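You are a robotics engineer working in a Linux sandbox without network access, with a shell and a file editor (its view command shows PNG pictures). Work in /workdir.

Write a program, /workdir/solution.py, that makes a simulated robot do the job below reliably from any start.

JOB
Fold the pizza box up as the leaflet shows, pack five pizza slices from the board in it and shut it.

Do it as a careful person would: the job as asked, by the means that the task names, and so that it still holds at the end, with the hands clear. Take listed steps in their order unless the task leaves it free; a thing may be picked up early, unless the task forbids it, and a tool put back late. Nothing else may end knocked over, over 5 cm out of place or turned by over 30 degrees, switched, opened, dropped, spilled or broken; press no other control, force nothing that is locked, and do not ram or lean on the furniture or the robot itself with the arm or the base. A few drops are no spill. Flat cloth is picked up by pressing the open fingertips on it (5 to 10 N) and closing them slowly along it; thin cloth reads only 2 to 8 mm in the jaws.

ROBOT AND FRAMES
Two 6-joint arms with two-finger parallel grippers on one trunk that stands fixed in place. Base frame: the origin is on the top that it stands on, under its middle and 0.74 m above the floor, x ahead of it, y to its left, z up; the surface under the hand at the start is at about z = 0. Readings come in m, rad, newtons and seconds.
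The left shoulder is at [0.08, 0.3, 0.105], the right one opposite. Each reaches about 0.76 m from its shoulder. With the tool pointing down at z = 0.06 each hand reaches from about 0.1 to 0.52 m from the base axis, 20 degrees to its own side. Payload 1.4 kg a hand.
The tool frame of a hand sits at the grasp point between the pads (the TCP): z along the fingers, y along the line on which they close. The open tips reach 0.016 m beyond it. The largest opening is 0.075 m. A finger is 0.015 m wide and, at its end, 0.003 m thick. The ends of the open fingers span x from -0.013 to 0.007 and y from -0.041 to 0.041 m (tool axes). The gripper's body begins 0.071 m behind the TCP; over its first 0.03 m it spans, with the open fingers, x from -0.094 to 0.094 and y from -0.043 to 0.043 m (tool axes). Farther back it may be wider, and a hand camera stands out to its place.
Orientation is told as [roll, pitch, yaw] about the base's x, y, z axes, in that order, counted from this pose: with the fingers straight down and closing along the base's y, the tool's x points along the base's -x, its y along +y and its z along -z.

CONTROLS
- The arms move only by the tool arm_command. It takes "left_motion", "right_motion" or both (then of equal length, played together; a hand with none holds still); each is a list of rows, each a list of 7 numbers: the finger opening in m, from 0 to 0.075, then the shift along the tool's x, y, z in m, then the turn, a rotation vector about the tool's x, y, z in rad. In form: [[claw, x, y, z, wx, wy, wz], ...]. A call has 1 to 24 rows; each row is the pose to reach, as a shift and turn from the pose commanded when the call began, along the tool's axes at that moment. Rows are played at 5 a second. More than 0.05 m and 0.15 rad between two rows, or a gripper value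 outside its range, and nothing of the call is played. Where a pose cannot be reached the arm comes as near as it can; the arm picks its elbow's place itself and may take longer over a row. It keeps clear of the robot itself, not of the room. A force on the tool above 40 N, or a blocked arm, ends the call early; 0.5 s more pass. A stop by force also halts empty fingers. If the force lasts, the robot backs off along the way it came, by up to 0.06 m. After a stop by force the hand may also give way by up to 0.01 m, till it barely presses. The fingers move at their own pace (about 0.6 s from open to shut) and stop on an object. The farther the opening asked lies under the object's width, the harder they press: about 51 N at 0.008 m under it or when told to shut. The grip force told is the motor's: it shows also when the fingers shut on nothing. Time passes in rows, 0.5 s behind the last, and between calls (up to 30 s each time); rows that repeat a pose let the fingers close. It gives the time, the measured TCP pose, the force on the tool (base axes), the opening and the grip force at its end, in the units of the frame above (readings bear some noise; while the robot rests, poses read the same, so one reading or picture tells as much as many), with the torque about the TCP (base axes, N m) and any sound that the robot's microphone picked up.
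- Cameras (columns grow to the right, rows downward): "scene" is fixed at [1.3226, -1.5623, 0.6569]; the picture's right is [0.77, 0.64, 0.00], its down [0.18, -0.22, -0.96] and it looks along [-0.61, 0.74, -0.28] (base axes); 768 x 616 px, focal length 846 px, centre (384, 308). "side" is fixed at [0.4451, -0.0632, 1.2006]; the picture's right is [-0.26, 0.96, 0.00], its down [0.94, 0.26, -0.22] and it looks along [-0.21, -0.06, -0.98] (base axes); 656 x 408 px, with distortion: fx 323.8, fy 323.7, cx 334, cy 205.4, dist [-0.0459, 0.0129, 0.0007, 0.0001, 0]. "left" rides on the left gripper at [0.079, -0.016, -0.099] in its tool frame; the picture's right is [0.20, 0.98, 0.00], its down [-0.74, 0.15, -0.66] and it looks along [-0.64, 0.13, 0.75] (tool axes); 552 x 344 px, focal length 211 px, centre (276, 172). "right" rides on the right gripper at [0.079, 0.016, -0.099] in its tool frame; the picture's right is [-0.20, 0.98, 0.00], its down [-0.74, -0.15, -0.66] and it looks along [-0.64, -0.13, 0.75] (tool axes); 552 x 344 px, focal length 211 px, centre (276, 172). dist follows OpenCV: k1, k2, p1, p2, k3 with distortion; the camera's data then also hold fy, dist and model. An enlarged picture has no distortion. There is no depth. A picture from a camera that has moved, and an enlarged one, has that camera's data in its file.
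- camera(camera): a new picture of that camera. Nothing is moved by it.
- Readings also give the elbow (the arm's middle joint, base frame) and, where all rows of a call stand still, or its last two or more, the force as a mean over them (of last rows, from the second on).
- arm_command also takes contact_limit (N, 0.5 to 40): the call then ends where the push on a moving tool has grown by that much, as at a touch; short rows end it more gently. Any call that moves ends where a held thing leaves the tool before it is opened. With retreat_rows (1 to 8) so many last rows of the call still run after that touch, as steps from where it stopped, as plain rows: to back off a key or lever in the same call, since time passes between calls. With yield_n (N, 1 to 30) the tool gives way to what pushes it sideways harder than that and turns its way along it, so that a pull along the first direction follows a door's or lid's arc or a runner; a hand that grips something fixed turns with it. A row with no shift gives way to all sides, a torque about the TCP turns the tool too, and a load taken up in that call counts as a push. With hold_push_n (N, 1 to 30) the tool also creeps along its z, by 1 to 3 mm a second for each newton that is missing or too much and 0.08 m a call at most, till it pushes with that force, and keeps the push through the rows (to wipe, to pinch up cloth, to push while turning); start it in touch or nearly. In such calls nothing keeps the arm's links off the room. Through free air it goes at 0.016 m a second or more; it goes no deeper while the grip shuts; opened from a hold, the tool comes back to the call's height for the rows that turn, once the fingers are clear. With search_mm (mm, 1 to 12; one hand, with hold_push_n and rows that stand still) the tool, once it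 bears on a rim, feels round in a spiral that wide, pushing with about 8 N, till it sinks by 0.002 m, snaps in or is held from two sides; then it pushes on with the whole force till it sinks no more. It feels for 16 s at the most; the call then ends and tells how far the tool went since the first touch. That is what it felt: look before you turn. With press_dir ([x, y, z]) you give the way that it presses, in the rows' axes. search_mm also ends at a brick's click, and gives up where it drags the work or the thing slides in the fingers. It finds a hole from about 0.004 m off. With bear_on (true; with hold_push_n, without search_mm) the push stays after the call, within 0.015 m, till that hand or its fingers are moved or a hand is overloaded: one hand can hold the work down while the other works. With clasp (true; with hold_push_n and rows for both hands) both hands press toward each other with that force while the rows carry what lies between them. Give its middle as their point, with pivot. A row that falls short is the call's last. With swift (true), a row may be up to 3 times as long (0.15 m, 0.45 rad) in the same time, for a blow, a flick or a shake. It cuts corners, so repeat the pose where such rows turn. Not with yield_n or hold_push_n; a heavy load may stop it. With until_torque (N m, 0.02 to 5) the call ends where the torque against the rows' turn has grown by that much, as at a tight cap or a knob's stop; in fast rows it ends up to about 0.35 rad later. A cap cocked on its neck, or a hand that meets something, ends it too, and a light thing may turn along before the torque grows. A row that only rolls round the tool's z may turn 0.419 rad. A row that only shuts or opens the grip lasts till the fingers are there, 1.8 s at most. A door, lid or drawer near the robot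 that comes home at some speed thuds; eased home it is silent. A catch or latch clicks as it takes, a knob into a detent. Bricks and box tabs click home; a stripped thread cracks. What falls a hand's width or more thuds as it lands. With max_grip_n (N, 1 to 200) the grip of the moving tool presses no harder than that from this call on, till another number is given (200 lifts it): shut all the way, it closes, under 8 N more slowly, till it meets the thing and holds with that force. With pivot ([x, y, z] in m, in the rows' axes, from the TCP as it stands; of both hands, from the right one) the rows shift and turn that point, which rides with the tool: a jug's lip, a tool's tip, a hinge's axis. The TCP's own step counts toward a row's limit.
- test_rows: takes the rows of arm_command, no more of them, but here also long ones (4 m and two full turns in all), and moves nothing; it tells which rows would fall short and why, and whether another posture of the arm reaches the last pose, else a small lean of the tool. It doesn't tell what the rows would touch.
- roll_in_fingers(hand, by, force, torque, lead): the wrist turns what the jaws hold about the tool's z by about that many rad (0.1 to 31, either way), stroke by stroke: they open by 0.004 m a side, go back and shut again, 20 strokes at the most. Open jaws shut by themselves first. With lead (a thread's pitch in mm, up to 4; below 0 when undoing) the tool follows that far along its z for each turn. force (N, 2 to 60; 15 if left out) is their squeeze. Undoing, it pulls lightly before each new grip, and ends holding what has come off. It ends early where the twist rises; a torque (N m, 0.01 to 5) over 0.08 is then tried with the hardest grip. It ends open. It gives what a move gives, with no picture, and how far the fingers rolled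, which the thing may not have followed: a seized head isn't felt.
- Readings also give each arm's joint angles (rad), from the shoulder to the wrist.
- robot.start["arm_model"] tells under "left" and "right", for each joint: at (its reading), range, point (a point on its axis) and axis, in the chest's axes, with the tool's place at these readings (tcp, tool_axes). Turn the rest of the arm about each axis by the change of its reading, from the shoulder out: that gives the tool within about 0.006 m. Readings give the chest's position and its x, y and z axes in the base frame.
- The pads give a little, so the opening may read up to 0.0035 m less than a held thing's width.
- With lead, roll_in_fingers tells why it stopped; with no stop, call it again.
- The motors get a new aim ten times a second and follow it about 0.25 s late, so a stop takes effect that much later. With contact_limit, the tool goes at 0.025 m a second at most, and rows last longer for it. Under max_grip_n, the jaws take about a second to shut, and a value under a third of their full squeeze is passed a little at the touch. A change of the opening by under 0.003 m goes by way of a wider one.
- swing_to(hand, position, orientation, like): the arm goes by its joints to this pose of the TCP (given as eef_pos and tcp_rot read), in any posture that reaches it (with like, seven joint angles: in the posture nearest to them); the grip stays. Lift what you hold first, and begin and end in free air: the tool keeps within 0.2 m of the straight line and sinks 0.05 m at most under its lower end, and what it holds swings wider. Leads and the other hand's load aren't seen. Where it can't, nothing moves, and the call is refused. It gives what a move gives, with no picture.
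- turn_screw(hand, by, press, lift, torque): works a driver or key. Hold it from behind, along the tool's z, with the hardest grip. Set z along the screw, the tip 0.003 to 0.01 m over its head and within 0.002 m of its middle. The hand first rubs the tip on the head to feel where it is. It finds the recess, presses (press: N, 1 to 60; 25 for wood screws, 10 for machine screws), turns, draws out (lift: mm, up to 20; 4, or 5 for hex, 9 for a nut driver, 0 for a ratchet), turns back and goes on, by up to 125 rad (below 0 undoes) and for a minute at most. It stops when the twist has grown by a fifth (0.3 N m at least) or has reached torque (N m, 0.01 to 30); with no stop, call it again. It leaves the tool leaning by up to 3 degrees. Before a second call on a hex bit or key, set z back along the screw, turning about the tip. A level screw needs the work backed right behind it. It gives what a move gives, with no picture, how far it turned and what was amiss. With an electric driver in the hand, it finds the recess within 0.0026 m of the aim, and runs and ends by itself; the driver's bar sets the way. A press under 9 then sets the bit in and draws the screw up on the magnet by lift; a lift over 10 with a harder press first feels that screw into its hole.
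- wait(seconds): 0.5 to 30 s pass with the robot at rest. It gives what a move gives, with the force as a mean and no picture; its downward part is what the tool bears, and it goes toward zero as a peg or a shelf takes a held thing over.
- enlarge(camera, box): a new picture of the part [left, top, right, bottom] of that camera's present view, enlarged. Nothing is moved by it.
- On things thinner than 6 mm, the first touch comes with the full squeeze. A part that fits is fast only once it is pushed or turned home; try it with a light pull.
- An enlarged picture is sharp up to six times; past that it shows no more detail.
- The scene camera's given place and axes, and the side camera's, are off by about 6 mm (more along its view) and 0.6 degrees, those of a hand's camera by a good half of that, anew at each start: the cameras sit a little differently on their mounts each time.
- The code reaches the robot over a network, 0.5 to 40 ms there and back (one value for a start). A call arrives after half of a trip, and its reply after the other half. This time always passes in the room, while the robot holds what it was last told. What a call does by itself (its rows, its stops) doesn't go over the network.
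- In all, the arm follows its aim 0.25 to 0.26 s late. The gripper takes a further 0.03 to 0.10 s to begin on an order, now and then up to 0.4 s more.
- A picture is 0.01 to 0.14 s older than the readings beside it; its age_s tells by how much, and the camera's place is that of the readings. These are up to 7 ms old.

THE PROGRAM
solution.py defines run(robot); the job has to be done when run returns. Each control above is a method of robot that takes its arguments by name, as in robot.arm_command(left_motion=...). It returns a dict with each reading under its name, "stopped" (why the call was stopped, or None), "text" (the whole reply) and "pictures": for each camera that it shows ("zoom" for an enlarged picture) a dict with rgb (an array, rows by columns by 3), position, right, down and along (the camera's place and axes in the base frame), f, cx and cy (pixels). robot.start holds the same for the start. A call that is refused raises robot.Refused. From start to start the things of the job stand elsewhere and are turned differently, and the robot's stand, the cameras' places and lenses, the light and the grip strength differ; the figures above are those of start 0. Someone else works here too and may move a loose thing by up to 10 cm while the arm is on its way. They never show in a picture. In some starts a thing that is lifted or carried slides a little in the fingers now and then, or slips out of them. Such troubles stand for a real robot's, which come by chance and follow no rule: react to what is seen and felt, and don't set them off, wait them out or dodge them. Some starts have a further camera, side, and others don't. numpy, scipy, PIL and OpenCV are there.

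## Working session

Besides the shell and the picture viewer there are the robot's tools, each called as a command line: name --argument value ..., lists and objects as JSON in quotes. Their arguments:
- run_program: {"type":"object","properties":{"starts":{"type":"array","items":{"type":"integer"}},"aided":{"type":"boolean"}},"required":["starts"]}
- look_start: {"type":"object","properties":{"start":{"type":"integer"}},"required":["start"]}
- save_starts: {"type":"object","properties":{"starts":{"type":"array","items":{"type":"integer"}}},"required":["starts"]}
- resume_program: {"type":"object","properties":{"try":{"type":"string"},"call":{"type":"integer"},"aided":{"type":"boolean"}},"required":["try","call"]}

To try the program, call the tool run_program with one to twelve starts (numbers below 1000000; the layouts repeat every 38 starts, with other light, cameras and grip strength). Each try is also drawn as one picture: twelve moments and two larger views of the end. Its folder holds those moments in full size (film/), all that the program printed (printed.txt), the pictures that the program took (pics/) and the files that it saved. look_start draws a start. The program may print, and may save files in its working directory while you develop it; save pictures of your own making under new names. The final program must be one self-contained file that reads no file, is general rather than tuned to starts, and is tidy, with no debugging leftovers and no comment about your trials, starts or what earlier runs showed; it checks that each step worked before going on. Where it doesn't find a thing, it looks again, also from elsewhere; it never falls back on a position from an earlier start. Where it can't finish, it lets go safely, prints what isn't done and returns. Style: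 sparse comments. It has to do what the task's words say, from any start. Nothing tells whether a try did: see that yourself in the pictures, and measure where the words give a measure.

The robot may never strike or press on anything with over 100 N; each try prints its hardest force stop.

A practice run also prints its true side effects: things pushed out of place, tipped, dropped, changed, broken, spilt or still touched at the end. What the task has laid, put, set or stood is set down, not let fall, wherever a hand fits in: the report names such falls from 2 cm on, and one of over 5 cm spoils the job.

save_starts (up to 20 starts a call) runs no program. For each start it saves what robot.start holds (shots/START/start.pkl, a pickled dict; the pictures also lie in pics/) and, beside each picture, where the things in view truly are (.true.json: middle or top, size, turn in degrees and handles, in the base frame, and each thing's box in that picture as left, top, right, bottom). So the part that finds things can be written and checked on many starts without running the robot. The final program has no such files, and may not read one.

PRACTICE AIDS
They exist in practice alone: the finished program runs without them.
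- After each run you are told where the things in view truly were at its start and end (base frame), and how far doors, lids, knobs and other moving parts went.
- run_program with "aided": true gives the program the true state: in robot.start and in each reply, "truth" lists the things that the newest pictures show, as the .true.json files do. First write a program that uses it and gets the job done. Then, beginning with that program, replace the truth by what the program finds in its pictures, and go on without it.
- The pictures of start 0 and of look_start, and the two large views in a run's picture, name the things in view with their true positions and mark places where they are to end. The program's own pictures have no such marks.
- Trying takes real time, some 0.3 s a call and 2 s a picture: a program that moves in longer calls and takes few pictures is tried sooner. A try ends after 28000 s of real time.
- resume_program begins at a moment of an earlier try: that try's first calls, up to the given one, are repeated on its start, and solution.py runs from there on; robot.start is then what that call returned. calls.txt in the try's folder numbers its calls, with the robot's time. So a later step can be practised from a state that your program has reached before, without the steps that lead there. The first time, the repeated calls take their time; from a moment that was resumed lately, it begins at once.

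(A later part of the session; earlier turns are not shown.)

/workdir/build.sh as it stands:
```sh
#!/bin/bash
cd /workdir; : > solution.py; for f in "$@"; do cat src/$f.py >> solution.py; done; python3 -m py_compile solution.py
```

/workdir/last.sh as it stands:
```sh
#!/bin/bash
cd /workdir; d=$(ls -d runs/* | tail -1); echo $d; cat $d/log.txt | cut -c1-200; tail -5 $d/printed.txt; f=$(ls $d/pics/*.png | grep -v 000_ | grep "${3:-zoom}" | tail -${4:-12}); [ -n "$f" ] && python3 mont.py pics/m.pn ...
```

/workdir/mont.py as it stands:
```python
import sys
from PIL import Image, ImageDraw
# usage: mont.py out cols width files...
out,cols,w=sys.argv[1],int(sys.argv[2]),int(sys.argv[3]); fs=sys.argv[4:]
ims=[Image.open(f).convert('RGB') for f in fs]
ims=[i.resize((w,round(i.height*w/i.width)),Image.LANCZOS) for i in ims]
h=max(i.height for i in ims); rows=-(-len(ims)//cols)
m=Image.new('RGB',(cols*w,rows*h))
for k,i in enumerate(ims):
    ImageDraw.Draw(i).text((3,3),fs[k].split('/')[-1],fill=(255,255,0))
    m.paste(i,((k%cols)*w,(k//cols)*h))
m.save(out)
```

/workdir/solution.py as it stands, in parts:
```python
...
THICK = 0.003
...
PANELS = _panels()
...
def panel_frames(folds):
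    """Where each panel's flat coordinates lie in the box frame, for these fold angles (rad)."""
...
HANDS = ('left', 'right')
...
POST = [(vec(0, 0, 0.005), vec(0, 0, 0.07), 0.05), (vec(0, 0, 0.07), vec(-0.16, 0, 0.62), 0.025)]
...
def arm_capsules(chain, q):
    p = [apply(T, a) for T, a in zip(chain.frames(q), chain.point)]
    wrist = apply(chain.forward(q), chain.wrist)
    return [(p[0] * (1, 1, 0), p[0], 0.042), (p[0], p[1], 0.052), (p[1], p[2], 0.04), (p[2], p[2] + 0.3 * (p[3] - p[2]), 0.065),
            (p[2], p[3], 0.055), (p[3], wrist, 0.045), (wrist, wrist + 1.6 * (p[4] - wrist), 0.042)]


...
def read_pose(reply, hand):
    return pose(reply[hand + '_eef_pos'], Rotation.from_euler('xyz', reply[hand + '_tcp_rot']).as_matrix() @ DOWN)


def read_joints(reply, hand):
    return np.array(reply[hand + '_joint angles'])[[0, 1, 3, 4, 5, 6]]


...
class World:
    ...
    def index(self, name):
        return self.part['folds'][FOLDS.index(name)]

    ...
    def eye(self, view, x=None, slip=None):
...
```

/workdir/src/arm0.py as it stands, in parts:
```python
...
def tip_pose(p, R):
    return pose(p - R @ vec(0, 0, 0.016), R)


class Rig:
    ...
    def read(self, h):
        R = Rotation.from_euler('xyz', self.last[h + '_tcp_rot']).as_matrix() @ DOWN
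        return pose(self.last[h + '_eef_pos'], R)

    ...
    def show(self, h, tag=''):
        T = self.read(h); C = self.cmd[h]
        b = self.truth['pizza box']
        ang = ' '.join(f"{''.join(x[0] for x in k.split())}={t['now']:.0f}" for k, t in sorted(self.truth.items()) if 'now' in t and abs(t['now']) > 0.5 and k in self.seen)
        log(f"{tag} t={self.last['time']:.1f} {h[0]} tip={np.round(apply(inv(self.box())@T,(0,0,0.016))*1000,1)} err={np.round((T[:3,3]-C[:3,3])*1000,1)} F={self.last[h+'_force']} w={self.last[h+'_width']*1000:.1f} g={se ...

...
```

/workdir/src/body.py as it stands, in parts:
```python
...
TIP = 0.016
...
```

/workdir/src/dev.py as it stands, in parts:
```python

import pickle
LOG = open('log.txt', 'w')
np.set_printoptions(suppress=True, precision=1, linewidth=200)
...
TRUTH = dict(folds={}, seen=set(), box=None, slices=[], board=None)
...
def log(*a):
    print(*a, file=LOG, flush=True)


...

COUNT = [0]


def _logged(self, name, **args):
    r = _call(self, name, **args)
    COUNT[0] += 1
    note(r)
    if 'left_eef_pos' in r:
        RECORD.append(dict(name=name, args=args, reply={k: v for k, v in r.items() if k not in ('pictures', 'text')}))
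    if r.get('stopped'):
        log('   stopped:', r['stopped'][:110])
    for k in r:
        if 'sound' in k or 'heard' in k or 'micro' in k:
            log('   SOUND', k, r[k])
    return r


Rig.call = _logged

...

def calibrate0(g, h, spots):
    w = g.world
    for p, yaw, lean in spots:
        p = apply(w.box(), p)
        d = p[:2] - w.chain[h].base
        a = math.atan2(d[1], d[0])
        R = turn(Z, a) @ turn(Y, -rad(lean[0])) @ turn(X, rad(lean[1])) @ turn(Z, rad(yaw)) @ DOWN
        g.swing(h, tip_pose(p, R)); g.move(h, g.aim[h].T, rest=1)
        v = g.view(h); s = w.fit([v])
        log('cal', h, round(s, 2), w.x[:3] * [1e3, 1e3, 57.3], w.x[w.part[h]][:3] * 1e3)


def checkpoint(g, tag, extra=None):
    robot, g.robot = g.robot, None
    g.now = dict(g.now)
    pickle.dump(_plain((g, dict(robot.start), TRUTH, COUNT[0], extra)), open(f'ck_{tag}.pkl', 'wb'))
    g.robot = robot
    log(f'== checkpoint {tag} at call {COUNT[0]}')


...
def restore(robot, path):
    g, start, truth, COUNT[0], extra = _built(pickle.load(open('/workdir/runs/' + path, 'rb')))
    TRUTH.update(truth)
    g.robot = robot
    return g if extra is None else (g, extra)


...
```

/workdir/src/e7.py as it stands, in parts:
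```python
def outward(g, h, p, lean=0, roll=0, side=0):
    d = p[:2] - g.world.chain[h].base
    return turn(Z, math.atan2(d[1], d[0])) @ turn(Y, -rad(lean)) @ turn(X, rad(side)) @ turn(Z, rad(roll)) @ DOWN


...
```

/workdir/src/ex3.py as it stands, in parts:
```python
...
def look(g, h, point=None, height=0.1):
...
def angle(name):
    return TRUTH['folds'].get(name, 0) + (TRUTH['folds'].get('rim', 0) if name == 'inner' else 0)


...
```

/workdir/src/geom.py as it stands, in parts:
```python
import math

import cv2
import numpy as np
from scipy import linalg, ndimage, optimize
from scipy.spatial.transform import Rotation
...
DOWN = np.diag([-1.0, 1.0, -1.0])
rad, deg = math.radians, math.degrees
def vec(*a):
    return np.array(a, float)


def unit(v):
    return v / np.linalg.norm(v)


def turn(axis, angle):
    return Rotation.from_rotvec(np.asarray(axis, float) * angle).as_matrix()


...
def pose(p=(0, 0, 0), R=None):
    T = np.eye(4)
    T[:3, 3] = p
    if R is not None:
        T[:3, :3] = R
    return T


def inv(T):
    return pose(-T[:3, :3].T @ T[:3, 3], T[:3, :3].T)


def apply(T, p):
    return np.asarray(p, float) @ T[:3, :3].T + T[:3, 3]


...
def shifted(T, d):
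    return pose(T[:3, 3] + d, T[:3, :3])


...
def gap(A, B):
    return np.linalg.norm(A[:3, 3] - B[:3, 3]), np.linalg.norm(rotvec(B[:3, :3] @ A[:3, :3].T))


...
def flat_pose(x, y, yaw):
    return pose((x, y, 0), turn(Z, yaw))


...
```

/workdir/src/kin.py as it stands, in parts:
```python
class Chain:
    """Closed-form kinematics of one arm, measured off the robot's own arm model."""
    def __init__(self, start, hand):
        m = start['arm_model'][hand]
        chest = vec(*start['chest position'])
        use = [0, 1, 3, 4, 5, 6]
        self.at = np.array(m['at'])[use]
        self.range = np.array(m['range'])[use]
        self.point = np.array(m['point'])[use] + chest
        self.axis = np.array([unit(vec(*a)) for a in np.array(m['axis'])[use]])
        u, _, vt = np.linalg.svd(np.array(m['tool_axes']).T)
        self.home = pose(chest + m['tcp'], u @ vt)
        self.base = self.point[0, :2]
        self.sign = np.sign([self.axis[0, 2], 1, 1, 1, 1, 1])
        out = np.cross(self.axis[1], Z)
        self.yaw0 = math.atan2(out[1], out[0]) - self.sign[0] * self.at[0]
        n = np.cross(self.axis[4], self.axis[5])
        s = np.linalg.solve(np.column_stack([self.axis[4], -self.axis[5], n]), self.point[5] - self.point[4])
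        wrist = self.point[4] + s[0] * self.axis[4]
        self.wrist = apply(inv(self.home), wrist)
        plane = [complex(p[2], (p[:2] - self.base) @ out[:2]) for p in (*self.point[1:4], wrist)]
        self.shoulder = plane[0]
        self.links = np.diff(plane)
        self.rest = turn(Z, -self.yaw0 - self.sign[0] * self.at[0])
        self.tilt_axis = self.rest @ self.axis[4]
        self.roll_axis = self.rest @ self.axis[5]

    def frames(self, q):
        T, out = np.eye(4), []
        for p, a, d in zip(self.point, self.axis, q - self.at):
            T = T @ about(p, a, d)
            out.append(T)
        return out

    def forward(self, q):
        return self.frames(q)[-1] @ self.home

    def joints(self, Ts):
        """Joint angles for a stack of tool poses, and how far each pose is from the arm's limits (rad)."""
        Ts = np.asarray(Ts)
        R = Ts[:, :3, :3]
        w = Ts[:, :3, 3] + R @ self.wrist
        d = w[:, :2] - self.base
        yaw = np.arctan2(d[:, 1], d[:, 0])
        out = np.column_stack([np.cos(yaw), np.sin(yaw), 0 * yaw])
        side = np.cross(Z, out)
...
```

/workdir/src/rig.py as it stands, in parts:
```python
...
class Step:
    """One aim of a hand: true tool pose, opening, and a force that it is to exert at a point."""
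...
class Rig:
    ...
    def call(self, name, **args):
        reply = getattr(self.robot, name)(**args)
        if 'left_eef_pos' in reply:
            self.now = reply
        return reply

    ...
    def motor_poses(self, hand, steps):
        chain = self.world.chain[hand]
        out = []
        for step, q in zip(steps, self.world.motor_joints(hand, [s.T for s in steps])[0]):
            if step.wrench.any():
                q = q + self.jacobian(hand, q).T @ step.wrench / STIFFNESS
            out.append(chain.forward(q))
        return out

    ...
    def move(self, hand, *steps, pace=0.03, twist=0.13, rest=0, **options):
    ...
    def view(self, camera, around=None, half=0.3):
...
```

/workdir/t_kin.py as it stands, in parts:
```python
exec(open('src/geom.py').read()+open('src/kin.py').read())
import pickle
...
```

```bash
cd /workdir; python3 - <<'E'
s=open('src/kin.py').read()
old=s[s.index('    def frames(self, q):'):s.index('    def joints(self, Ts):')]
new='''    def frames(self, q):
        """How each link has moved from the model's posture; for one posture or a stack of them."""
        d = (np.asarray(q) - self.at)[..., None, None]
        T = np.eye(4) + np.sin(d) * self.twist + (1 - np.cos(d)) * (self.twist @ self.twist)
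        return list(itertools.accumulate(np.moveaxis(T, -3, 0), np.matmul))

    def forward(self, q):
        return self.frames(q)[-1] @ self.home

'''
s=s.replace(old,new)
s=s.replace('''        self.base = self.point[0, :2]
''','''        self.twist = np.zeros((6, 4, 4))
        self.twist[:, :3, :3] = np.cross(np.eye(3), self.axis[:, None])
        self.twist[:, :3, 3] = np.cross(self.point, self.axis)
        self.base = self.point[0, :2]
''')
open('src/kin.py','w').write(s)
s=open('src/geom.py').read()
s=s.replace('import math\n','import itertools\nimport math\n')
s=s.replace('''    return np.asarray(p, float) @ T[:3, :3].T + T[:3, 3]
''','''    p = np.asarray(p, float)
    return p @ np.swapaxes(T[..., :3, :3], -1, -2) + (T[..., :3, 3] if p.ndim == 1 else T[..., None, :3, 3])
''')
open('src/geom.py','w').write(s)
s=open('src/dev.py').read()
s=s.replace('''    g.robot = robot
    return g if extra''','''    g.robot = robot
    g.world.chain = {h: Chain(start, h) for h in HANDS}
    return g if extra''')
s=s.replace("log(f'== checkpoint {tag} at call {COUNT[0]}')","log(f'== checkpoint {tag} at call {COUNT[0]} real {time.time() - T0:.0f}')").replace("import pickle\n","import pickle, time\nT0 = time.time()\n")
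old=s[s.index('    ang = '):s.index('def calibrate0')]
new='''    ang = ' '.join(f"{k}={v:.0f}" for k, v in sorted(TRUTH['folds'].items()) if abs(v - SHOWN.get(k, 0)) > 1.5)
    SHOWN.update({k: v for k, v in TRUTH['folds'].items() if abs(v - SHOWN.get(k, 0)) > 1.5})
    f = lambda a: ','.join(f'{x:.0f}' for x in a)
    box = f" box={f(vec(*b['centre']) * 1000)} {b['yaw'] - 90:.0f} t{b['tilt']}" if b else ''
    log(f"{tag} {h[0]} tip={f((tips[0] + tips[1]) / 2)} w={w * 1000:.0f} e={f(e)} F={f(g.now[h + '_force'])} g={g.now[h + '_gripper_force']:.0f}" + (box if box != SHOWN.get('box') else '') + ' ' + ang)
    SHOWN['box'] = box


SHOWN = {}


'''
s=s.replace(old,new)
open('src/dev.py','w').write(s)
E
cat > src/space.py <<'E'


# The gripper as balls (x, y, z, radius in tool axes): one closed finger, and the body.
FINGER_BALLS = np.array([(x, y, z, r) for xs, y, z, r in [
    ((1,), 1.5, 12, 4), ((2, -12), 3, 2, 5), ((2, -11, -24), 4, -10, 5.5), ((0, -18, -37), 7, -24, 8), ((-3, -28, -55), 10, -38, 11),
    ((-5, -42, -80), 12, -50, 12)] for x in xs]) / 1000
BODY_BALLS = np.array([(x, y, -65, 12) for x in (-83, -57, -31, -4) for y in (-36, -12, 12, 36)]
                      + [(-53, 0, z, 44) for z in (-110, -150, -190)] + [(x, 0, -110, 27) for x in (10, 42, 74)]) / 1000
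FINGERS = 2 * len(FINGER_BALLS)


def string_of_balls(capsules, counts):
    return np.concatenate([np.concatenate([a + (b - a) * s, np.full(a.shape[:-1] + (1,), r)], -1)[..., None, :]
                           for (a, b, r), n in zip(capsules, counts) for s in np.linspace(0, 1, n)], -2)


def arm_balls(chain, qs, jaw):
    """Fingers, gripper body and arm, for a stack of postures."""
    finger = FINGER_BALLS + (0, jaw / 2, 0, 0)
    tool = np.vstack([finger, finger * (1, -1, 1, 1), BODY_BALLS])
    centres = apply(chain.forward(qs), tool[:, :3])
    radii = np.broadcast_to(tool[:, 3:], centres.shape[:-1] + (1,))
    return np.concatenate([np.concatenate([centres, radii], -1), string_of_balls(arm_capsules(chain, qs)[2:], (6, 2, 5, 2, 2))], -2)


class Space:
    """What an arm has to keep clear of: slabs (frame, low corner, high corner) and balls."""

    def __init__(self, slabs, balls=()):
        self.slabs = list(slabs)
        self.balls = np.vstack([string_of_balls(POST, (2, 16)), *balls])

    def clearance(self, balls):
        """The free distance around each ball."""
        centre, radius = balls[..., :3], balls[..., 3]
        free = centre[..., 2].copy()
        for T, low, high in self.slabs:
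            p = (centre - T[:3, 3]) @ T[:3, :3]
            free = np.minimum(free, np.linalg.norm(np.maximum(np.maximum(low - p, p - high), 0), axis=-1))
        flat = centre.reshape(-1, 3)
        for r in np.unique(self.balls[:, 3]):
            near = spatial.cKDTree(self.balls[self.balls[:, 3] == r, :3]).query(flat, distance_upper_bound=r + 0.11)[0]
            free = np.minimum(free, near.reshape(free.shape) - r)
        return free - radius


def card_slabs(box, folds, without=()):
    return [(box @ T, vec(*PANELS[name]['outline'].min(0), 0), vec(*PANELS[name]['outline'].max(0), THICK))
            for name, T in panel_frames(folds).items() if name not in without]


def joint_path(postures, step=0.07):
    out = [postures[0][None]]
    for a, b in zip(postures, postures[1:]):
        out.append(np.linspace(a, b, 1 + max(1, math.ceil(np.abs(b - a).max() / step)))[1:])
    return np.vstack(out)


def free_path(chain, space, qa, qb, jaw, load=()):
    """Postures that lead from qa to qb through free air, or None."""
    low, high = chain.range[:, 0] + 0.04, chain.range[:, 1] - 0.04

    def free(qs):
        balls = arm_balls(chain, qs, jaw)
        if len(load):
            held = apply(chain.forward(qs), load[:, :3])
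            balls = np.concatenate([balls, np.concatenate([held, np.broadcast_to(load[:, 3:], held.shape[:-1] + (1,))], -1)], -2)
        return space.clearance(balls)

    def raised(q, by):
        T = chain.forward(q)
        up = chain.joints([shifted(T, by * Z)])[0][0]
        return np.clip(np.r_[up[:5], q[5]], low, high)

    ends = free(np.array([qa, qb])) - 0.002
    rng = np.random.default_rng(1)
    heights = [chain.forward(q)[2, 3] for q in (qa, qb)]
    routes = [[]] + [[raised(q, max(0.0, top - z)) for q, z in zip((qa, qb), heights)] for top in (0.08, 0.11, 0.15, 0.2, 0.26)]
    for k in range(150):
        a, b = (raised(q, rng.uniform(0, 0.12)) for q in (qa, qb))
        middle = raised(np.clip((qa + qb) / 2 + rng.normal(size=6) * (0.2 + k / 200), low, high), rng.uniform(0, 0.2))
        routes.append([a, middle, b])
    for route in routes:
        qs = joint_path([qa, *route, qb])
        gone = np.r_[0, np.cumsum(np.abs(np.diff(qs, axis=0)).max(1))][:, None]
        need = np.minimum(0.015, np.minimum(ends[0] + 0.015 * gone, ends[1] + 0.015 * (gone[-1] - gone)))
        if (free(qs) >= need).all():
            return [qa, *route, qb]
E
sed -i 's/from scipy import linalg, ndimage, optimize/from scipy import linalg, ndimage, optimize, spatial/' src/geom.py
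./build.sh geom kin card body world space rig; python3 - <<'E'
from solution import *
import pickle,time
s=pickle.load(open('shots/1/start.pkl','rb'))
c=Chain(s,'right'); q=read_joints(s,'right')
print(gap(c.forward(q),read_pose(s,'right')), c.joints([c.forward(q)]))
sp=Space(card_slabs(flat_pose(.3,-.13,0),{'side+':1.3,'side-':1.3,'back':1.2}),[arm_balls(Chain(s,'left'),read_joints(s,'left'),.075)])
qa=c.joints([pose((.3,-.13,.04),DOWN)])[0][0]; qb=c.joints([pose((.3,-.33,.04),turn(Z,1)@DOWN)])[0][0]
t=time.time(); print(free_path(c,sp,qa,qb,.03), time.time()-t)
print(sp.clearance(arm_balls(c,qa,.03)).round(3))
E
```

```text
(np.float64(0.0005039848059683386), np.float64(0.0007490473985819797)) (array([[0.00306291, 0.43499986, 1.26700021, 1.43599939, 1.56200022,
        0.0120629 ]]), array([0.09989061]))
[array([0.53893485, 0.27394548, 1.85460701, 1.01284111, 1.57078854,
       0.53909738]), array([0.53898387, 0.23793336, 1.73699696, 1.16647638, 1.57080349,
       0.53909738]), array([ 0.02639604, -0.01367673,  2.01845192,  1.13661973,  1.57075249,
       -0.97343499]), array([ 0.02640248,  0.02933684,  2.14009443,  0.97196232,  1.57078854,
       -0.97343499])] 0.19849443435668945
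[0.021 0.03  0.03  0.041 0.041 0.041 0.053 0.053 0.053 0.064 0.064 0.064
 0.075 0.075 0.075 0.021 0.03  0.03  0.042 0.042 0.042 0.053 0.053 0.053
 0.064 0.064 0.064 0.075 0.075 0.075 0.09  0.09  0.09  0.09  0.09  0.09
 0.09  0.09  0.09  0.09  0.09  0.09  0.09  0.09  0.09  0.09  0.103 0.143
 0.16  0.09  0.06  0.03  0.055 0.025 0.006 0.005 0.046 0.095 0.07  0.063
 0.08  0.072 0.087 0.119 0.159 0.169 0.142 0.145 0.148]
```

```bash
cd /workdir; cat > src/ex4.py <<'E'


def other(h):
    return HANDS[1 - HANDS.index(h)]


def things(g):
    b = TRUTH['board']
    return [(flat_pose(*b['centre'][:2], rad(b['yaw'])), vec(-0.1175, -0.15, 0), vec(0.1175, 0.15, 0.034))]


def posture(g, h, T=None):
    return g.world.chain[h].joints([g.aim[h].T if T is None else T])[0][0]


def space(g, h, without=(), folds=None):
    w, o = g.world, other(h)
    return Space(card_slabs(w.box(), folds or w.folds(), without) + things(g), [arm_balls(w.chain[o], posture(g, o), g.aim[o].jaw)])


def travel(g, h, step, rest=0):
    chain = g.world.chain[h]
    route = free_path(chain, space(g, h), posture(g, h), posture(g, h, step.T), max(step.jaw, g.aim[h].jaw))
    if route is None:
        raise RuntimeError('no path')
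    g.move(h, *[Step(T, step.jaw) for T in chain.forward(joint_path(route, 0.13))[1:]], pace=0.045, twist=0.145, rest=rest, max_grip_n=200)


def sweep_balls(g, h, steps):
    chain = g.world.chain[h]
    q, room = chain.joints([s.T for s in steps])
    return arm_balls(chain, q, max(s.jaw for s in steps)), room.min()


def find_hold(g, h, spots, avoid, folds=None):
    w = g.world
    chain = w.chain[h]
    Ts, cost = [], []
    for p, extra in spots:
        p = apply(w.box(), (*p, THICK))
        for lean in (0, 12, 24, 34):
            for roll in (0, 50, -50, 95, -95):
                Ts.append(tip_pose(p, outward(g, h, p, lean, roll)))
                cost.append(extra + lean / 60 + abs(roll) / 500)
    Ts, cost = np.array(Ts), np.array(cost)
    q, room = chain.joints(Ts)
    ok = (room > 0.1) & (chain.joints(Ts + pose((0, 0, 0.05)) - np.eye(4))[1] > 0.03)
    Ts, cost, q = Ts[ok], cost[ok], q[ok]
    balls = arm_balls(chain, q, 0.0)
    folds = folds or w.folds()
    flat = [n for n, T in panel_frames(folds).items() if T[2, 2] > 0.99]
    free = Space(card_slabs(w.box(), folds, flat) + things(g)).clearance(balls)
    free[:, :FINGERS] = np.maximum(free[:, :FINGERS], np.where(free[:, :FINGERS] >= balls[:, :FINGERS, 2] - balls[:, :FINGERS, 3] - 1e-6, 1, -1))
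    apart = Space([], [avoid.reshape(-1, 4)]).clearance(balls + (0, 0, 0, 0))[:, :]
    apart = np.where(apart >= balls[..., 2] - balls[..., 3] - 1e-6, 1, apart).min(1)
    free = free.min(1)
    cost += 40 * np.maximum(0, 0.02 - free) + 30 * np.maximum(0, 0.035 - apart) + 100 * (np.minimum(free, apart) < 0.005)
    i = np.argmin(cost)
    log('hold', h, len(Ts), 'cost', round(cost[i], 2), 'free', round(free[i] * 1e3), 'apart', round(apart[i] * 1e3), apply(inv(w.box()) @ Ts[i], (0, 0, TIP)) * 1e3)
    return Ts[i]


def hold(g, h, T, force=18):
    travel(g, h, Step(shifted(T, 0.03 * Z), 0))
    g.move(h, Step(shifted(T, 0.005 * Z), 0), Step(T, 0, -force * Z), pace=0.01, rest=1); show(g, h, 'hold')


def let_go(g, h):
    T = g.aim[h].T
    g.move(h, Step(T), Step(shifted(T, 0.05 * Z)))


def ear_path(g, name, yaw, top=155, radius=0.038, depth=0.02):
    w = g.world
    B = w.box()
    side, sign, end = PANELS[name]['parent'], (1 if name[-1] == '+' else -1), (1 if name[0] == 'e' else -1)
    R = B[:3, :3] @ turn(Z, rad(yaw) + (0 if end > 0 else math.pi)) @ DOWN
    section = np.array([(x, y, 0) for x in (-0.004 - depth, 0.007) for y in (-0.007, 0.007)])
    def at(s, e, off=0.0, up=0.0):
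        F = B @ panel_frames({side: rad(s), name: rad(e)})[name]
        p = apply(F, (end * (0.0758 + radius), sign * 0.1739, 0))
        n = unit(-F[:3, 2] * (1, 1, 0))
        p = p + n * (off + (section @ R.T @ -n).max())
        p[2] = 0.047 - depth + up
        return Step(tip_pose(p, R), 0)
    s0, e0 = angle(side), angle(name)
    lean = lambda e: np.interp(e, [0, 60, 120, 160], [95, 92, 80, 70])
    go = [at(lean(e), e) for e in np.arange(e0 + 5, top + 1, 10)]
    return [at(s0, e0, 0.01, 0.035), at(s0, e0, 0.01)], go, [at(s0, e) for e in np.arange(top - 15, 75, -20)] + [at(s0, 70, 0.006), at(s0, 70, 0.006, 0.04)]


def push_ear(g, name, worker, spots):
    options = []
    for yaw in (0, 30, -30, 60, -60, 90, -90):
        parts = ear_path(g, name, yaw)
        balls, room = sweep_balls(g, worker, sum(parts, []))
        options.append((min(room, 0.15) - abs(yaw) / 3000, yaw, parts, balls))
    room, yaw, (near, go, back), balls = max(options, key=lambda o: o[0])
    log(name, worker, 'yaw', yaw, 'room', round(room, 2))
    o = other(worker)
    T = find_hold(g, o, spots, balls)
    travel(g, worker, near[0])
    hold(g, o, T)
    g.move(worker, near[1], rest=1)
    for k in range(0, len(go), 4):
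        g.move(worker, *go[k:k + 4], pace=0.008); show(g, worker, f'push{k}')
    g.call('wait', seconds=2); show(g, worker, 'held')
    g.move(worker, *back, pace=0.015); show(g, worker, 'off')
    let_go(g, o)
E
cat > src/e13.py <<'E'


def run(robot):
    g = restore(robot, '021_start1/ck_sides.pkl')
    w = g.world
    h = 'right'
    spots = [((u, v), 0) for u in (-0.22, -0.18, -0.1, -0.04, 0, 0.04, 0.105, 0.155) for v in (-0.06, 0, 0.06)]
    for name in ('ear-', 'heel-', 'heel+', 'ear+'):
        push_ear(g, name, h, spots)
        look(g, h)
        travel(g, 'left', Step(pose((0.25, 0.25, 0.12), DOWN), 0))
    g.view('scene', w.box()[:3, 3], 0.25)
    checkpoint(g, 'ears')
E
./build.sh geom kin card body world space rig dbg dev ex ex3 ex4 e13
```

```text
(no output)
```

resume_program --try "021_start1" --call 84 --aided true

```text
start 1: the program ran to its end; ended at 253 s after 62 calls; force stops 0; side effects: none; picture: runs/022_start1/film.png
truly, at the start (base frame, m): pizza box middle [0.298, -0.133, 0.002], turned 91.0 degrees; pizza slice middle [0.358, 0.288, 0.022], turned 102.0 degrees; pizza box inside top [0.297, -0.133, 0.003], turned 91.0 degrees; pizza slice middle [0.39, 0.138, 0.022], turned 103.0 degrees; pizza slice middle [0.227, 0.217, 0.022], turned 104.0 degrees; pizza slice middle [0.241, 0.136, 0.022], turned 97.0 degrees; pizza slice middle [0.377, 0.214, 0.022], turned 99.0 degrees; pizza box left front ear middle [0.405, -0.283, 0.002], turned to -0.0 degrees (shut 90.0, open 0.0); pizza box left side middle [0.3, -0.284, 0.002], turned to 0.0 degrees (shut 90.0, open 0.0); board middle [0.303, 0.199, 0.006], turned 101.0 degrees; pizza box front wall middle [0.402, -0.132, 0.002], turned to -0.0 degrees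 (shut 90.0, open 0.0); pizza box wall top middle [0.43, -0.132, 0.002], turned to -0.0 degrees (shut 90.0, open 0.0); pizza box inner wall middle [0.457, -0.132, 0.002], turned to -0.0 degrees (shut 90.0, open 0.0); pizza box left back ear middle [0.197, -0.285, 0.002], turned to 0.0 degrees (shut 90.0, open 0.0); pizza box back wall middle [0.195, -0.134, 0.002], turned to -0.0 degrees (shut 90.0, open 0.0); pizza box right front ear middle [0.402, 0.019, 0.002], turned to -0.0 degrees (shut 90.0, open 0.0)
truly, at the end (base frame, m): pizza box middle [0.329, -0.202, 0.002], turned 93.0 degrees; pizza slice middle [0.358, 0.288, 0.022], turned 102.0 degrees; pizza box inside top [0.327, -0.203, 0.003], turned 93.0 degrees; pizza slice middle [0.39, 0.138, 0.022], turned 103.0 degrees; pizza slice middle [0.227, 0.217, 0.022], turned 104.0 degrees; pizza slice middle [0.241, 0.136, 0.022], turned 97.0 degrees; pizza slice middle [0.377, 0.214, 0.022], turned 99.0 degrees; pizza box right side middle [0.322, -0.057, 0.017], turned to 37.8 degrees (shut 90.0, open 0.0); board middle [0.303, 0.199, 0.006], turned 101.0 degrees; pizza box right front ear middle [0.427, -0.052, 0.017], turned to 0.2 degrees (shut 90.0, open 0.0); pizza box right back ear middle [0.219, -0.062, 0.017], turned to 0.4 degrees (shut 90.0, open 0.0); pizza box front wall middle [0.432, -0.198, 0.002], turned to 0.0 degrees (shut 90.0, open 0.0); pizza box wall top middle [0.46, -0.196, 0.002], turned to 1.1 degrees (shut 90.0, open 0.0); pizza box right lid wing middle [0.117, -0.071, 0.002], turned to 0.3 degrees (shut 90.0, open 0.0); pizza box inner wall middle [0.487, -0.195, 0.003], turned to 1.2 degrees (shut 90.0, open 0.0); pizza box back wall middle [0.225, -0.207, 0.002], turned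 to 0.0 degrees (shut 90.0, open 0.0)
truly, parts that move: pizza box left front ear turns from 90 (shut) to 0 (open) degrees: -0 at the start, -0.9 to 32.1 on the way, 15.3 at the end; pizza box left side turns from 90 (shut) to 0 (open) degrees: 0 at the start, 0 to 134.4 on the way, 65.3 at the end; pizza box front wall turns from 90 (shut) to 0 (open) degrees: -0 at the start, -9.6 to 0.3 on the way, 0 at the end; pizza box wall top turns from 90 (shut) to 0 (open) degrees: -0 at the start, -0 to 4.7 on the way, 1.1 at the end; pizza box inner wall turns from 90 (shut) to 0 (open) degrees: -0 at the start, -0 to 2.6 on the way, 1.2 at the end; pizza box left back ear turns from 90 (shut) to 0 (open) degrees: 0 at the start, -1.3 to 164.1 on the way, 91.8 at the end; pizza box back wall turns from 90 (shut) to 0 (open) degrees: -0 at the start, -0.2 to 1.8 on the way, 0 at the end; pizza box right front ear turns from 90 (shut) to 0 (open) degrees: -0 at the start, -0 to 0.3 on the way, 0.2 at the end
```

```bash
cd /workdir; ./last.sh 1 900
```

```text
runs/022_start1
ear- right yaw 0 room 0.15
hold left 339 cost 0.1 free 45 apart 36 [-180.   60.    3.]
hold l tip=-182,66,0 w=0 e=1,1,0 F=-1,-2,26 g=40 box=297,-133,2 -1 t0 side+=75 side-=65
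push0 r tip=115,-120,10 w=0 e=-0,-0,1 F=1,-1,1 g=42 ear-=23 side-=93
push4 r tip=112,-107,9 w=0 e=-2,-4,1 F=7,-5,6 g=43 box=297,-133,4 -1 t2 back=2 ear-=28 front=-8 inner=2 rim=4 side-=106
push8 r tip=113,-106,9 w=0 e=-2,-10,0 F=12,-4,7 g=42 box=297,-133,5 -1 t2 front=-10 side-=109
push12 r tip=87,-123,9 w=0 e=-1,-9,-0 F=11,-2,4 g=42 box=296,-133,4 -1 t2 ear-=32 front=-8 side-=104
held r tip=86,-124,8 w=0 e=-2,-9,-0 F=11,-3,3 g=43 
off r tip=109,-115,47 w=0 e=-1,-1,-0 F=0,-1,-1 g=42 box=297,-131,6 -1 t2 ear-=26 front=-1 rim=1 side-=87
   fit 0.65 err [3.1 5.5] 0.4
heel- right yaw -60 room 0.13
hold left 361 cost 0.2 free 35 apart 1000 [105.  60.   3.]
hold l tip=98,66,-2 w=0 e=1,1,0 F=1,-2,28 g=40 box=291,-123,2 1 t0 back=-0 ear-=15 side+=34 side-=75
push0 r tip=-121,-127,23 w=0 e=-1,0,0 F=-2,-2,1 g=42 heel-=18 side-=92
push4 r tip=-103,-101,22 w=0 e=-1,1,-0 F=-2,-0,0 g=42 heel-=54
push8 r tip=-78,-101,22 w=0 e=0,1,-1 F=-3,-1,-0 g=42 heel-=108 side-=87
push12 r tip=-50,-120,22 w=0 e=1,0,-1 F=-1,0,-1 g=42 heel-=164 side-=65
held r tip=-50,-120,22 w=0 e=1,0,-0 F=-1,1,-1 g=42 
off r tip=-102,-105,61 w=0 e=1,-0,1 F=0,-1,-1 g=42 heel-=92
   fit 0.82 err [2.8 3.8] 0.3
heel+ right yaw -30 room 0.14
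hold left 359 cost 101.88 free 23 apart -8 [155.  60.   3.]
hold l tip=150,78,28 w=0 e=2,-0,-2 F=1,-0,1 g=40 
push0 r tip=-116,107,22 w=0 e=0,0,-0 F=1,3,0 g=42 box=310,-172,2 5 t0 side+=38
push4 r tip=-100,90,23 w=0 e=0,0,-0 F=0,4,-0 g=42 box=322,-192,2 4 t0 
push8 r tip=-72,91,23 w=0 e=1,0,-0 F=-1,-2,-1 g=42 box=331,-201,2 2 t0 
push12 r tip=-49,116,23 w=0 e=1,-0,-0 F=-2,-2,0 g=42 
held r tip=-49,117,23 w=0 e=1,-0,-0 F=-2,-2,0 g=42 
off r tip=-106,149,61 w=0 e=1,0,0 F=0,-0,-1 g=42 
   fit 0.13 err [-37.2  81.8] -0.7
ear+ right yaw -90 room -0.29
hold left 359 cost 0.68 free 27 apart 22 [-220.   -0.    3.]
hold l tip=-199,4,24 w=0 e=-5,-6,-2 F=-0,1,1 g=41 
push0 r tip=94,158,27 w=0 e=1,-1,45 F=-0,-1,0 g=42 
push4 r tip=96,121,23 w=0 e=0,-0,45 F=4,3,1 g=42 
push8 r tip=74,99,25 w=0 e=0,-0,45 F=3,2,0 g=43 
push12 r tip=43,99,27 w=0 e=0,-1,45 F=3,2,0 g=42 box=329,-202,2 3 t0 
held r tip=43,99,26 w=0 e=0,-1,45 F=3,2,0 g=43 
off r tip=70,166,69 w=0 e=1,-2,45 F=-4,-3,-1 g=42 
   fit 0.03 err [-35.2  82.8] -1.7
== checkpoint ears at call 146 real 368
```

View /workdir/runs/022_start1/film.png

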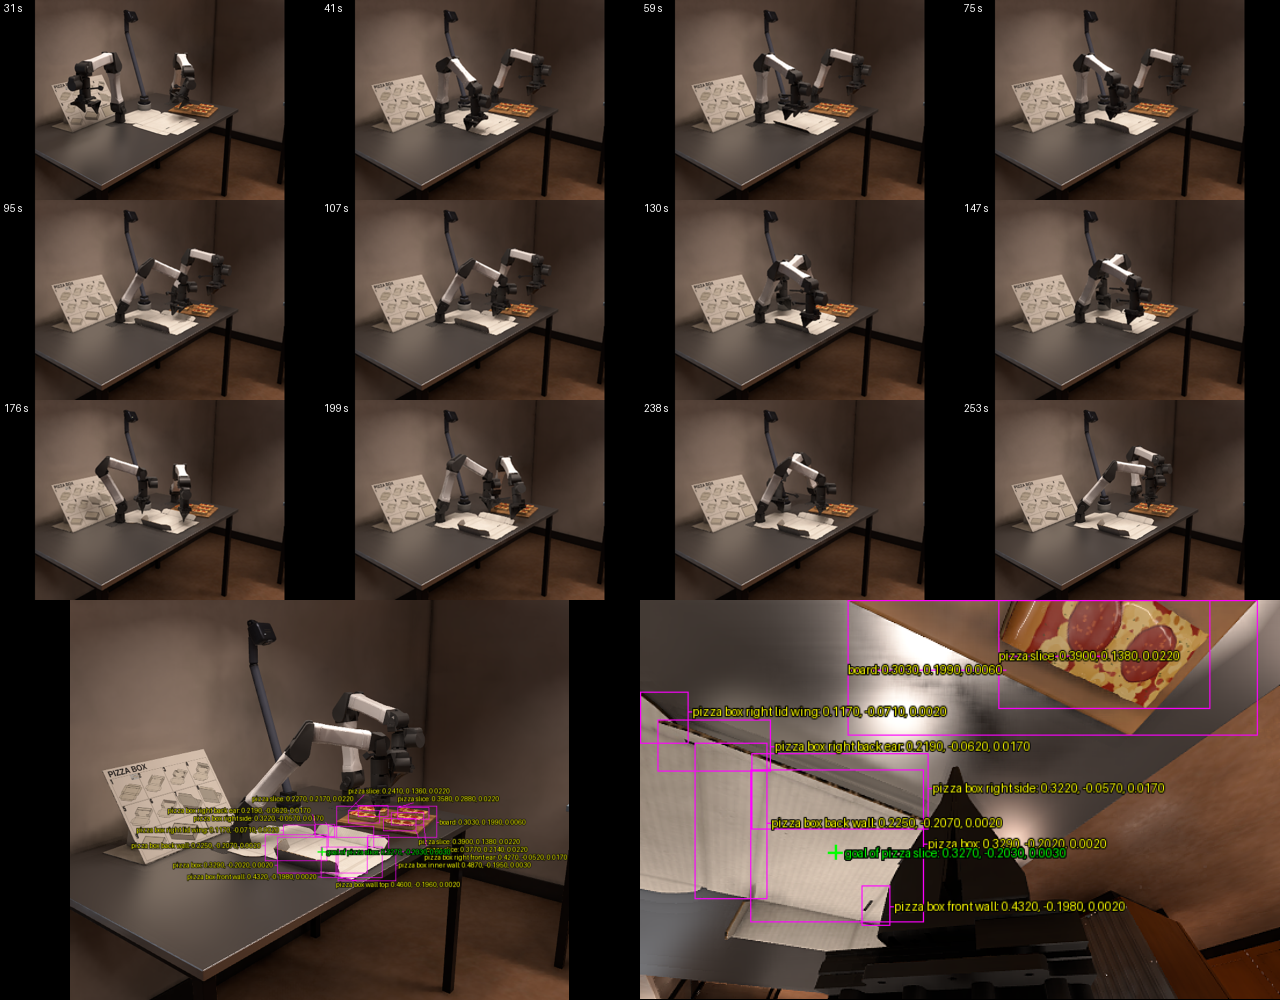

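```bash
cd /workdir; sed -n 80,150p runs/022_start1/calls.txt | cut -c1-150 | awk '{printf "%s | ", $0} END{print ""}'; cat runs/022_start1/printed.txt | head
```

```text
80 109.8 s arm_command | 81 114.5 s arm_command | 82 118.9 s arm_command | 83 119.6 s arm_command | 84 119.6 s camera | 85 123.5 s arm_command | 86 129.4 s arm_command | 87 130.4 s arm_command | 88 132.7 s arm_command | 89 133.8 s arm_command | 90 135.8 s arm_command | 91 137.1 s arm_command | 92 138.4 s arm_command | 93 140.2 s arm_command | 94 142.7 s wait | 95 144.8 s arm_command | 96 147.0 s arm_command | 97 147.7 s arm_command | 98 147.7 s camera | 99 152.8 s arm_command | 100 156.7 s arm_command | 101 159.6 s arm_command | 102 161.9 s arm_command | 103 162.8 s arm_command | 104 165.4 s arm_command | 105 167.4 s arm_command | 106 168.7 s arm_command | 107 170.7 s arm_command | 108 173.2 s wait | 109 175.5 s arm_command | 110 177.4 s arm_command | 111 178.2 s arm_command | 112 178.2 s camera | 113 181.6 s arm_command | 114 184.2 s arm_command | 115 187.3 s arm_command | 116 188.2 s arm_command | 117 189.4 s arm_command | 118 191.9 s arm_command | 119 193.3 s arm_command | 120 194.6 s arm_command | 121 196.3 s arm_command | 122 198.8 s wait | 123 201.2 s arm_command | 124 203.1 s arm_command | 125 203.8 s arm_command | 126 203.9 s camera | 127 207.1 s arm_command | 128 212.9 s arm_command | 129 217.4 s arm_command | 130 218.6 s arm_command | 131 224.4 s arm_command | 132 225.9 s arm_command | 133 228.3 s arm_command | 134 229.4 s arm_command | 135 232.2 s arm_command | 136 234.3 s arm_command | 137 235.8 s arm_command | 138 237.6 s arm_command | 139 240.1 s wait | 140 242.6 s arm_command | 141 244.6 s arm_command | 142 245.3 s arm_command | 143 245.3 s camera | 144 251.5 s arm_command | 145 252.6 s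 arm_command | 146 252.7 s enlarge | 
```

```bash
cd /workdir; python3 - <<'E'
s=open('src/rig.py').read()
s=s.replace('''            out.append(chain.forward(q))
''','''            out.append(chain.forward(np.clip(q, chain.range[:, 0] + 0.03, chain.range[:, 1] - 0.03)))
''')
open('src/rig.py','w').write(s)
s=open('src/dev.py').read()
s=s.replace('''    if r.get('stopped'):
        log('   stopped:', r['stopped'][:110])
    for k in r:
        if 'sound' in k or 'heard' in k or 'micro' in k:
            log('   SOUND', k, r[k])
''','''    if r.get('stopped'):
        log('   stopped:', r['stopped'][:110])
    for line in r['text'].split('\\n'):
        if line.strip() and not line.startswith(('time', 'left_', 'right_', 'chest', 'truth')) and name not in ('camera', 'enlarge') and line[:40] not in SAID:
            log('   TEXT', line[:250])
            if 'short' not in line and 'sound' not in line and 'click' not in line:
                SAID.add(line[:40])
''').replace("COUNT = [0]\n","COUNT = [0]\nSAID = set()\n")
open('src/dev.py','w').write(s)
E
cat > src/e14.py <<'E'


def run(robot):
    g = Rig(robot)
    t = time.time()
    log('begin', t % 10000)
    T = pose((0.3, -0.3, 0.12), DOWN)
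    for k in range(3):
        g.move('right', shifted(T, 0.1 * Y), T, pace=0.01)
    log('moves', time.time() - t, g.now['time'])
    r = robot.arm_command(right_motion=[[0.07, 0, 0, -0.04 * k, 0, 0, 0] for k in range(1, 9)])
    log(r['text'], {k: v for k, v in r.items() if k not in ('text', 'pictures') and not k.startswith(('left', 'chest'))})
    r = robot.arm_command(right_motion=[[0.07, 0, 0, 0, 0, 0, 0]])
    log(r['right_eef_pos'], r['right_tcp_rot'])
    t = time.time()
    for k in range(3):
        robot.camera(camera='right')
    log('pics', time.time() - t)
    log('end', time.time() % 10000)
E
./build.sh geom kin card body world space rig dbg dev e14
```

```text
(no output)
```

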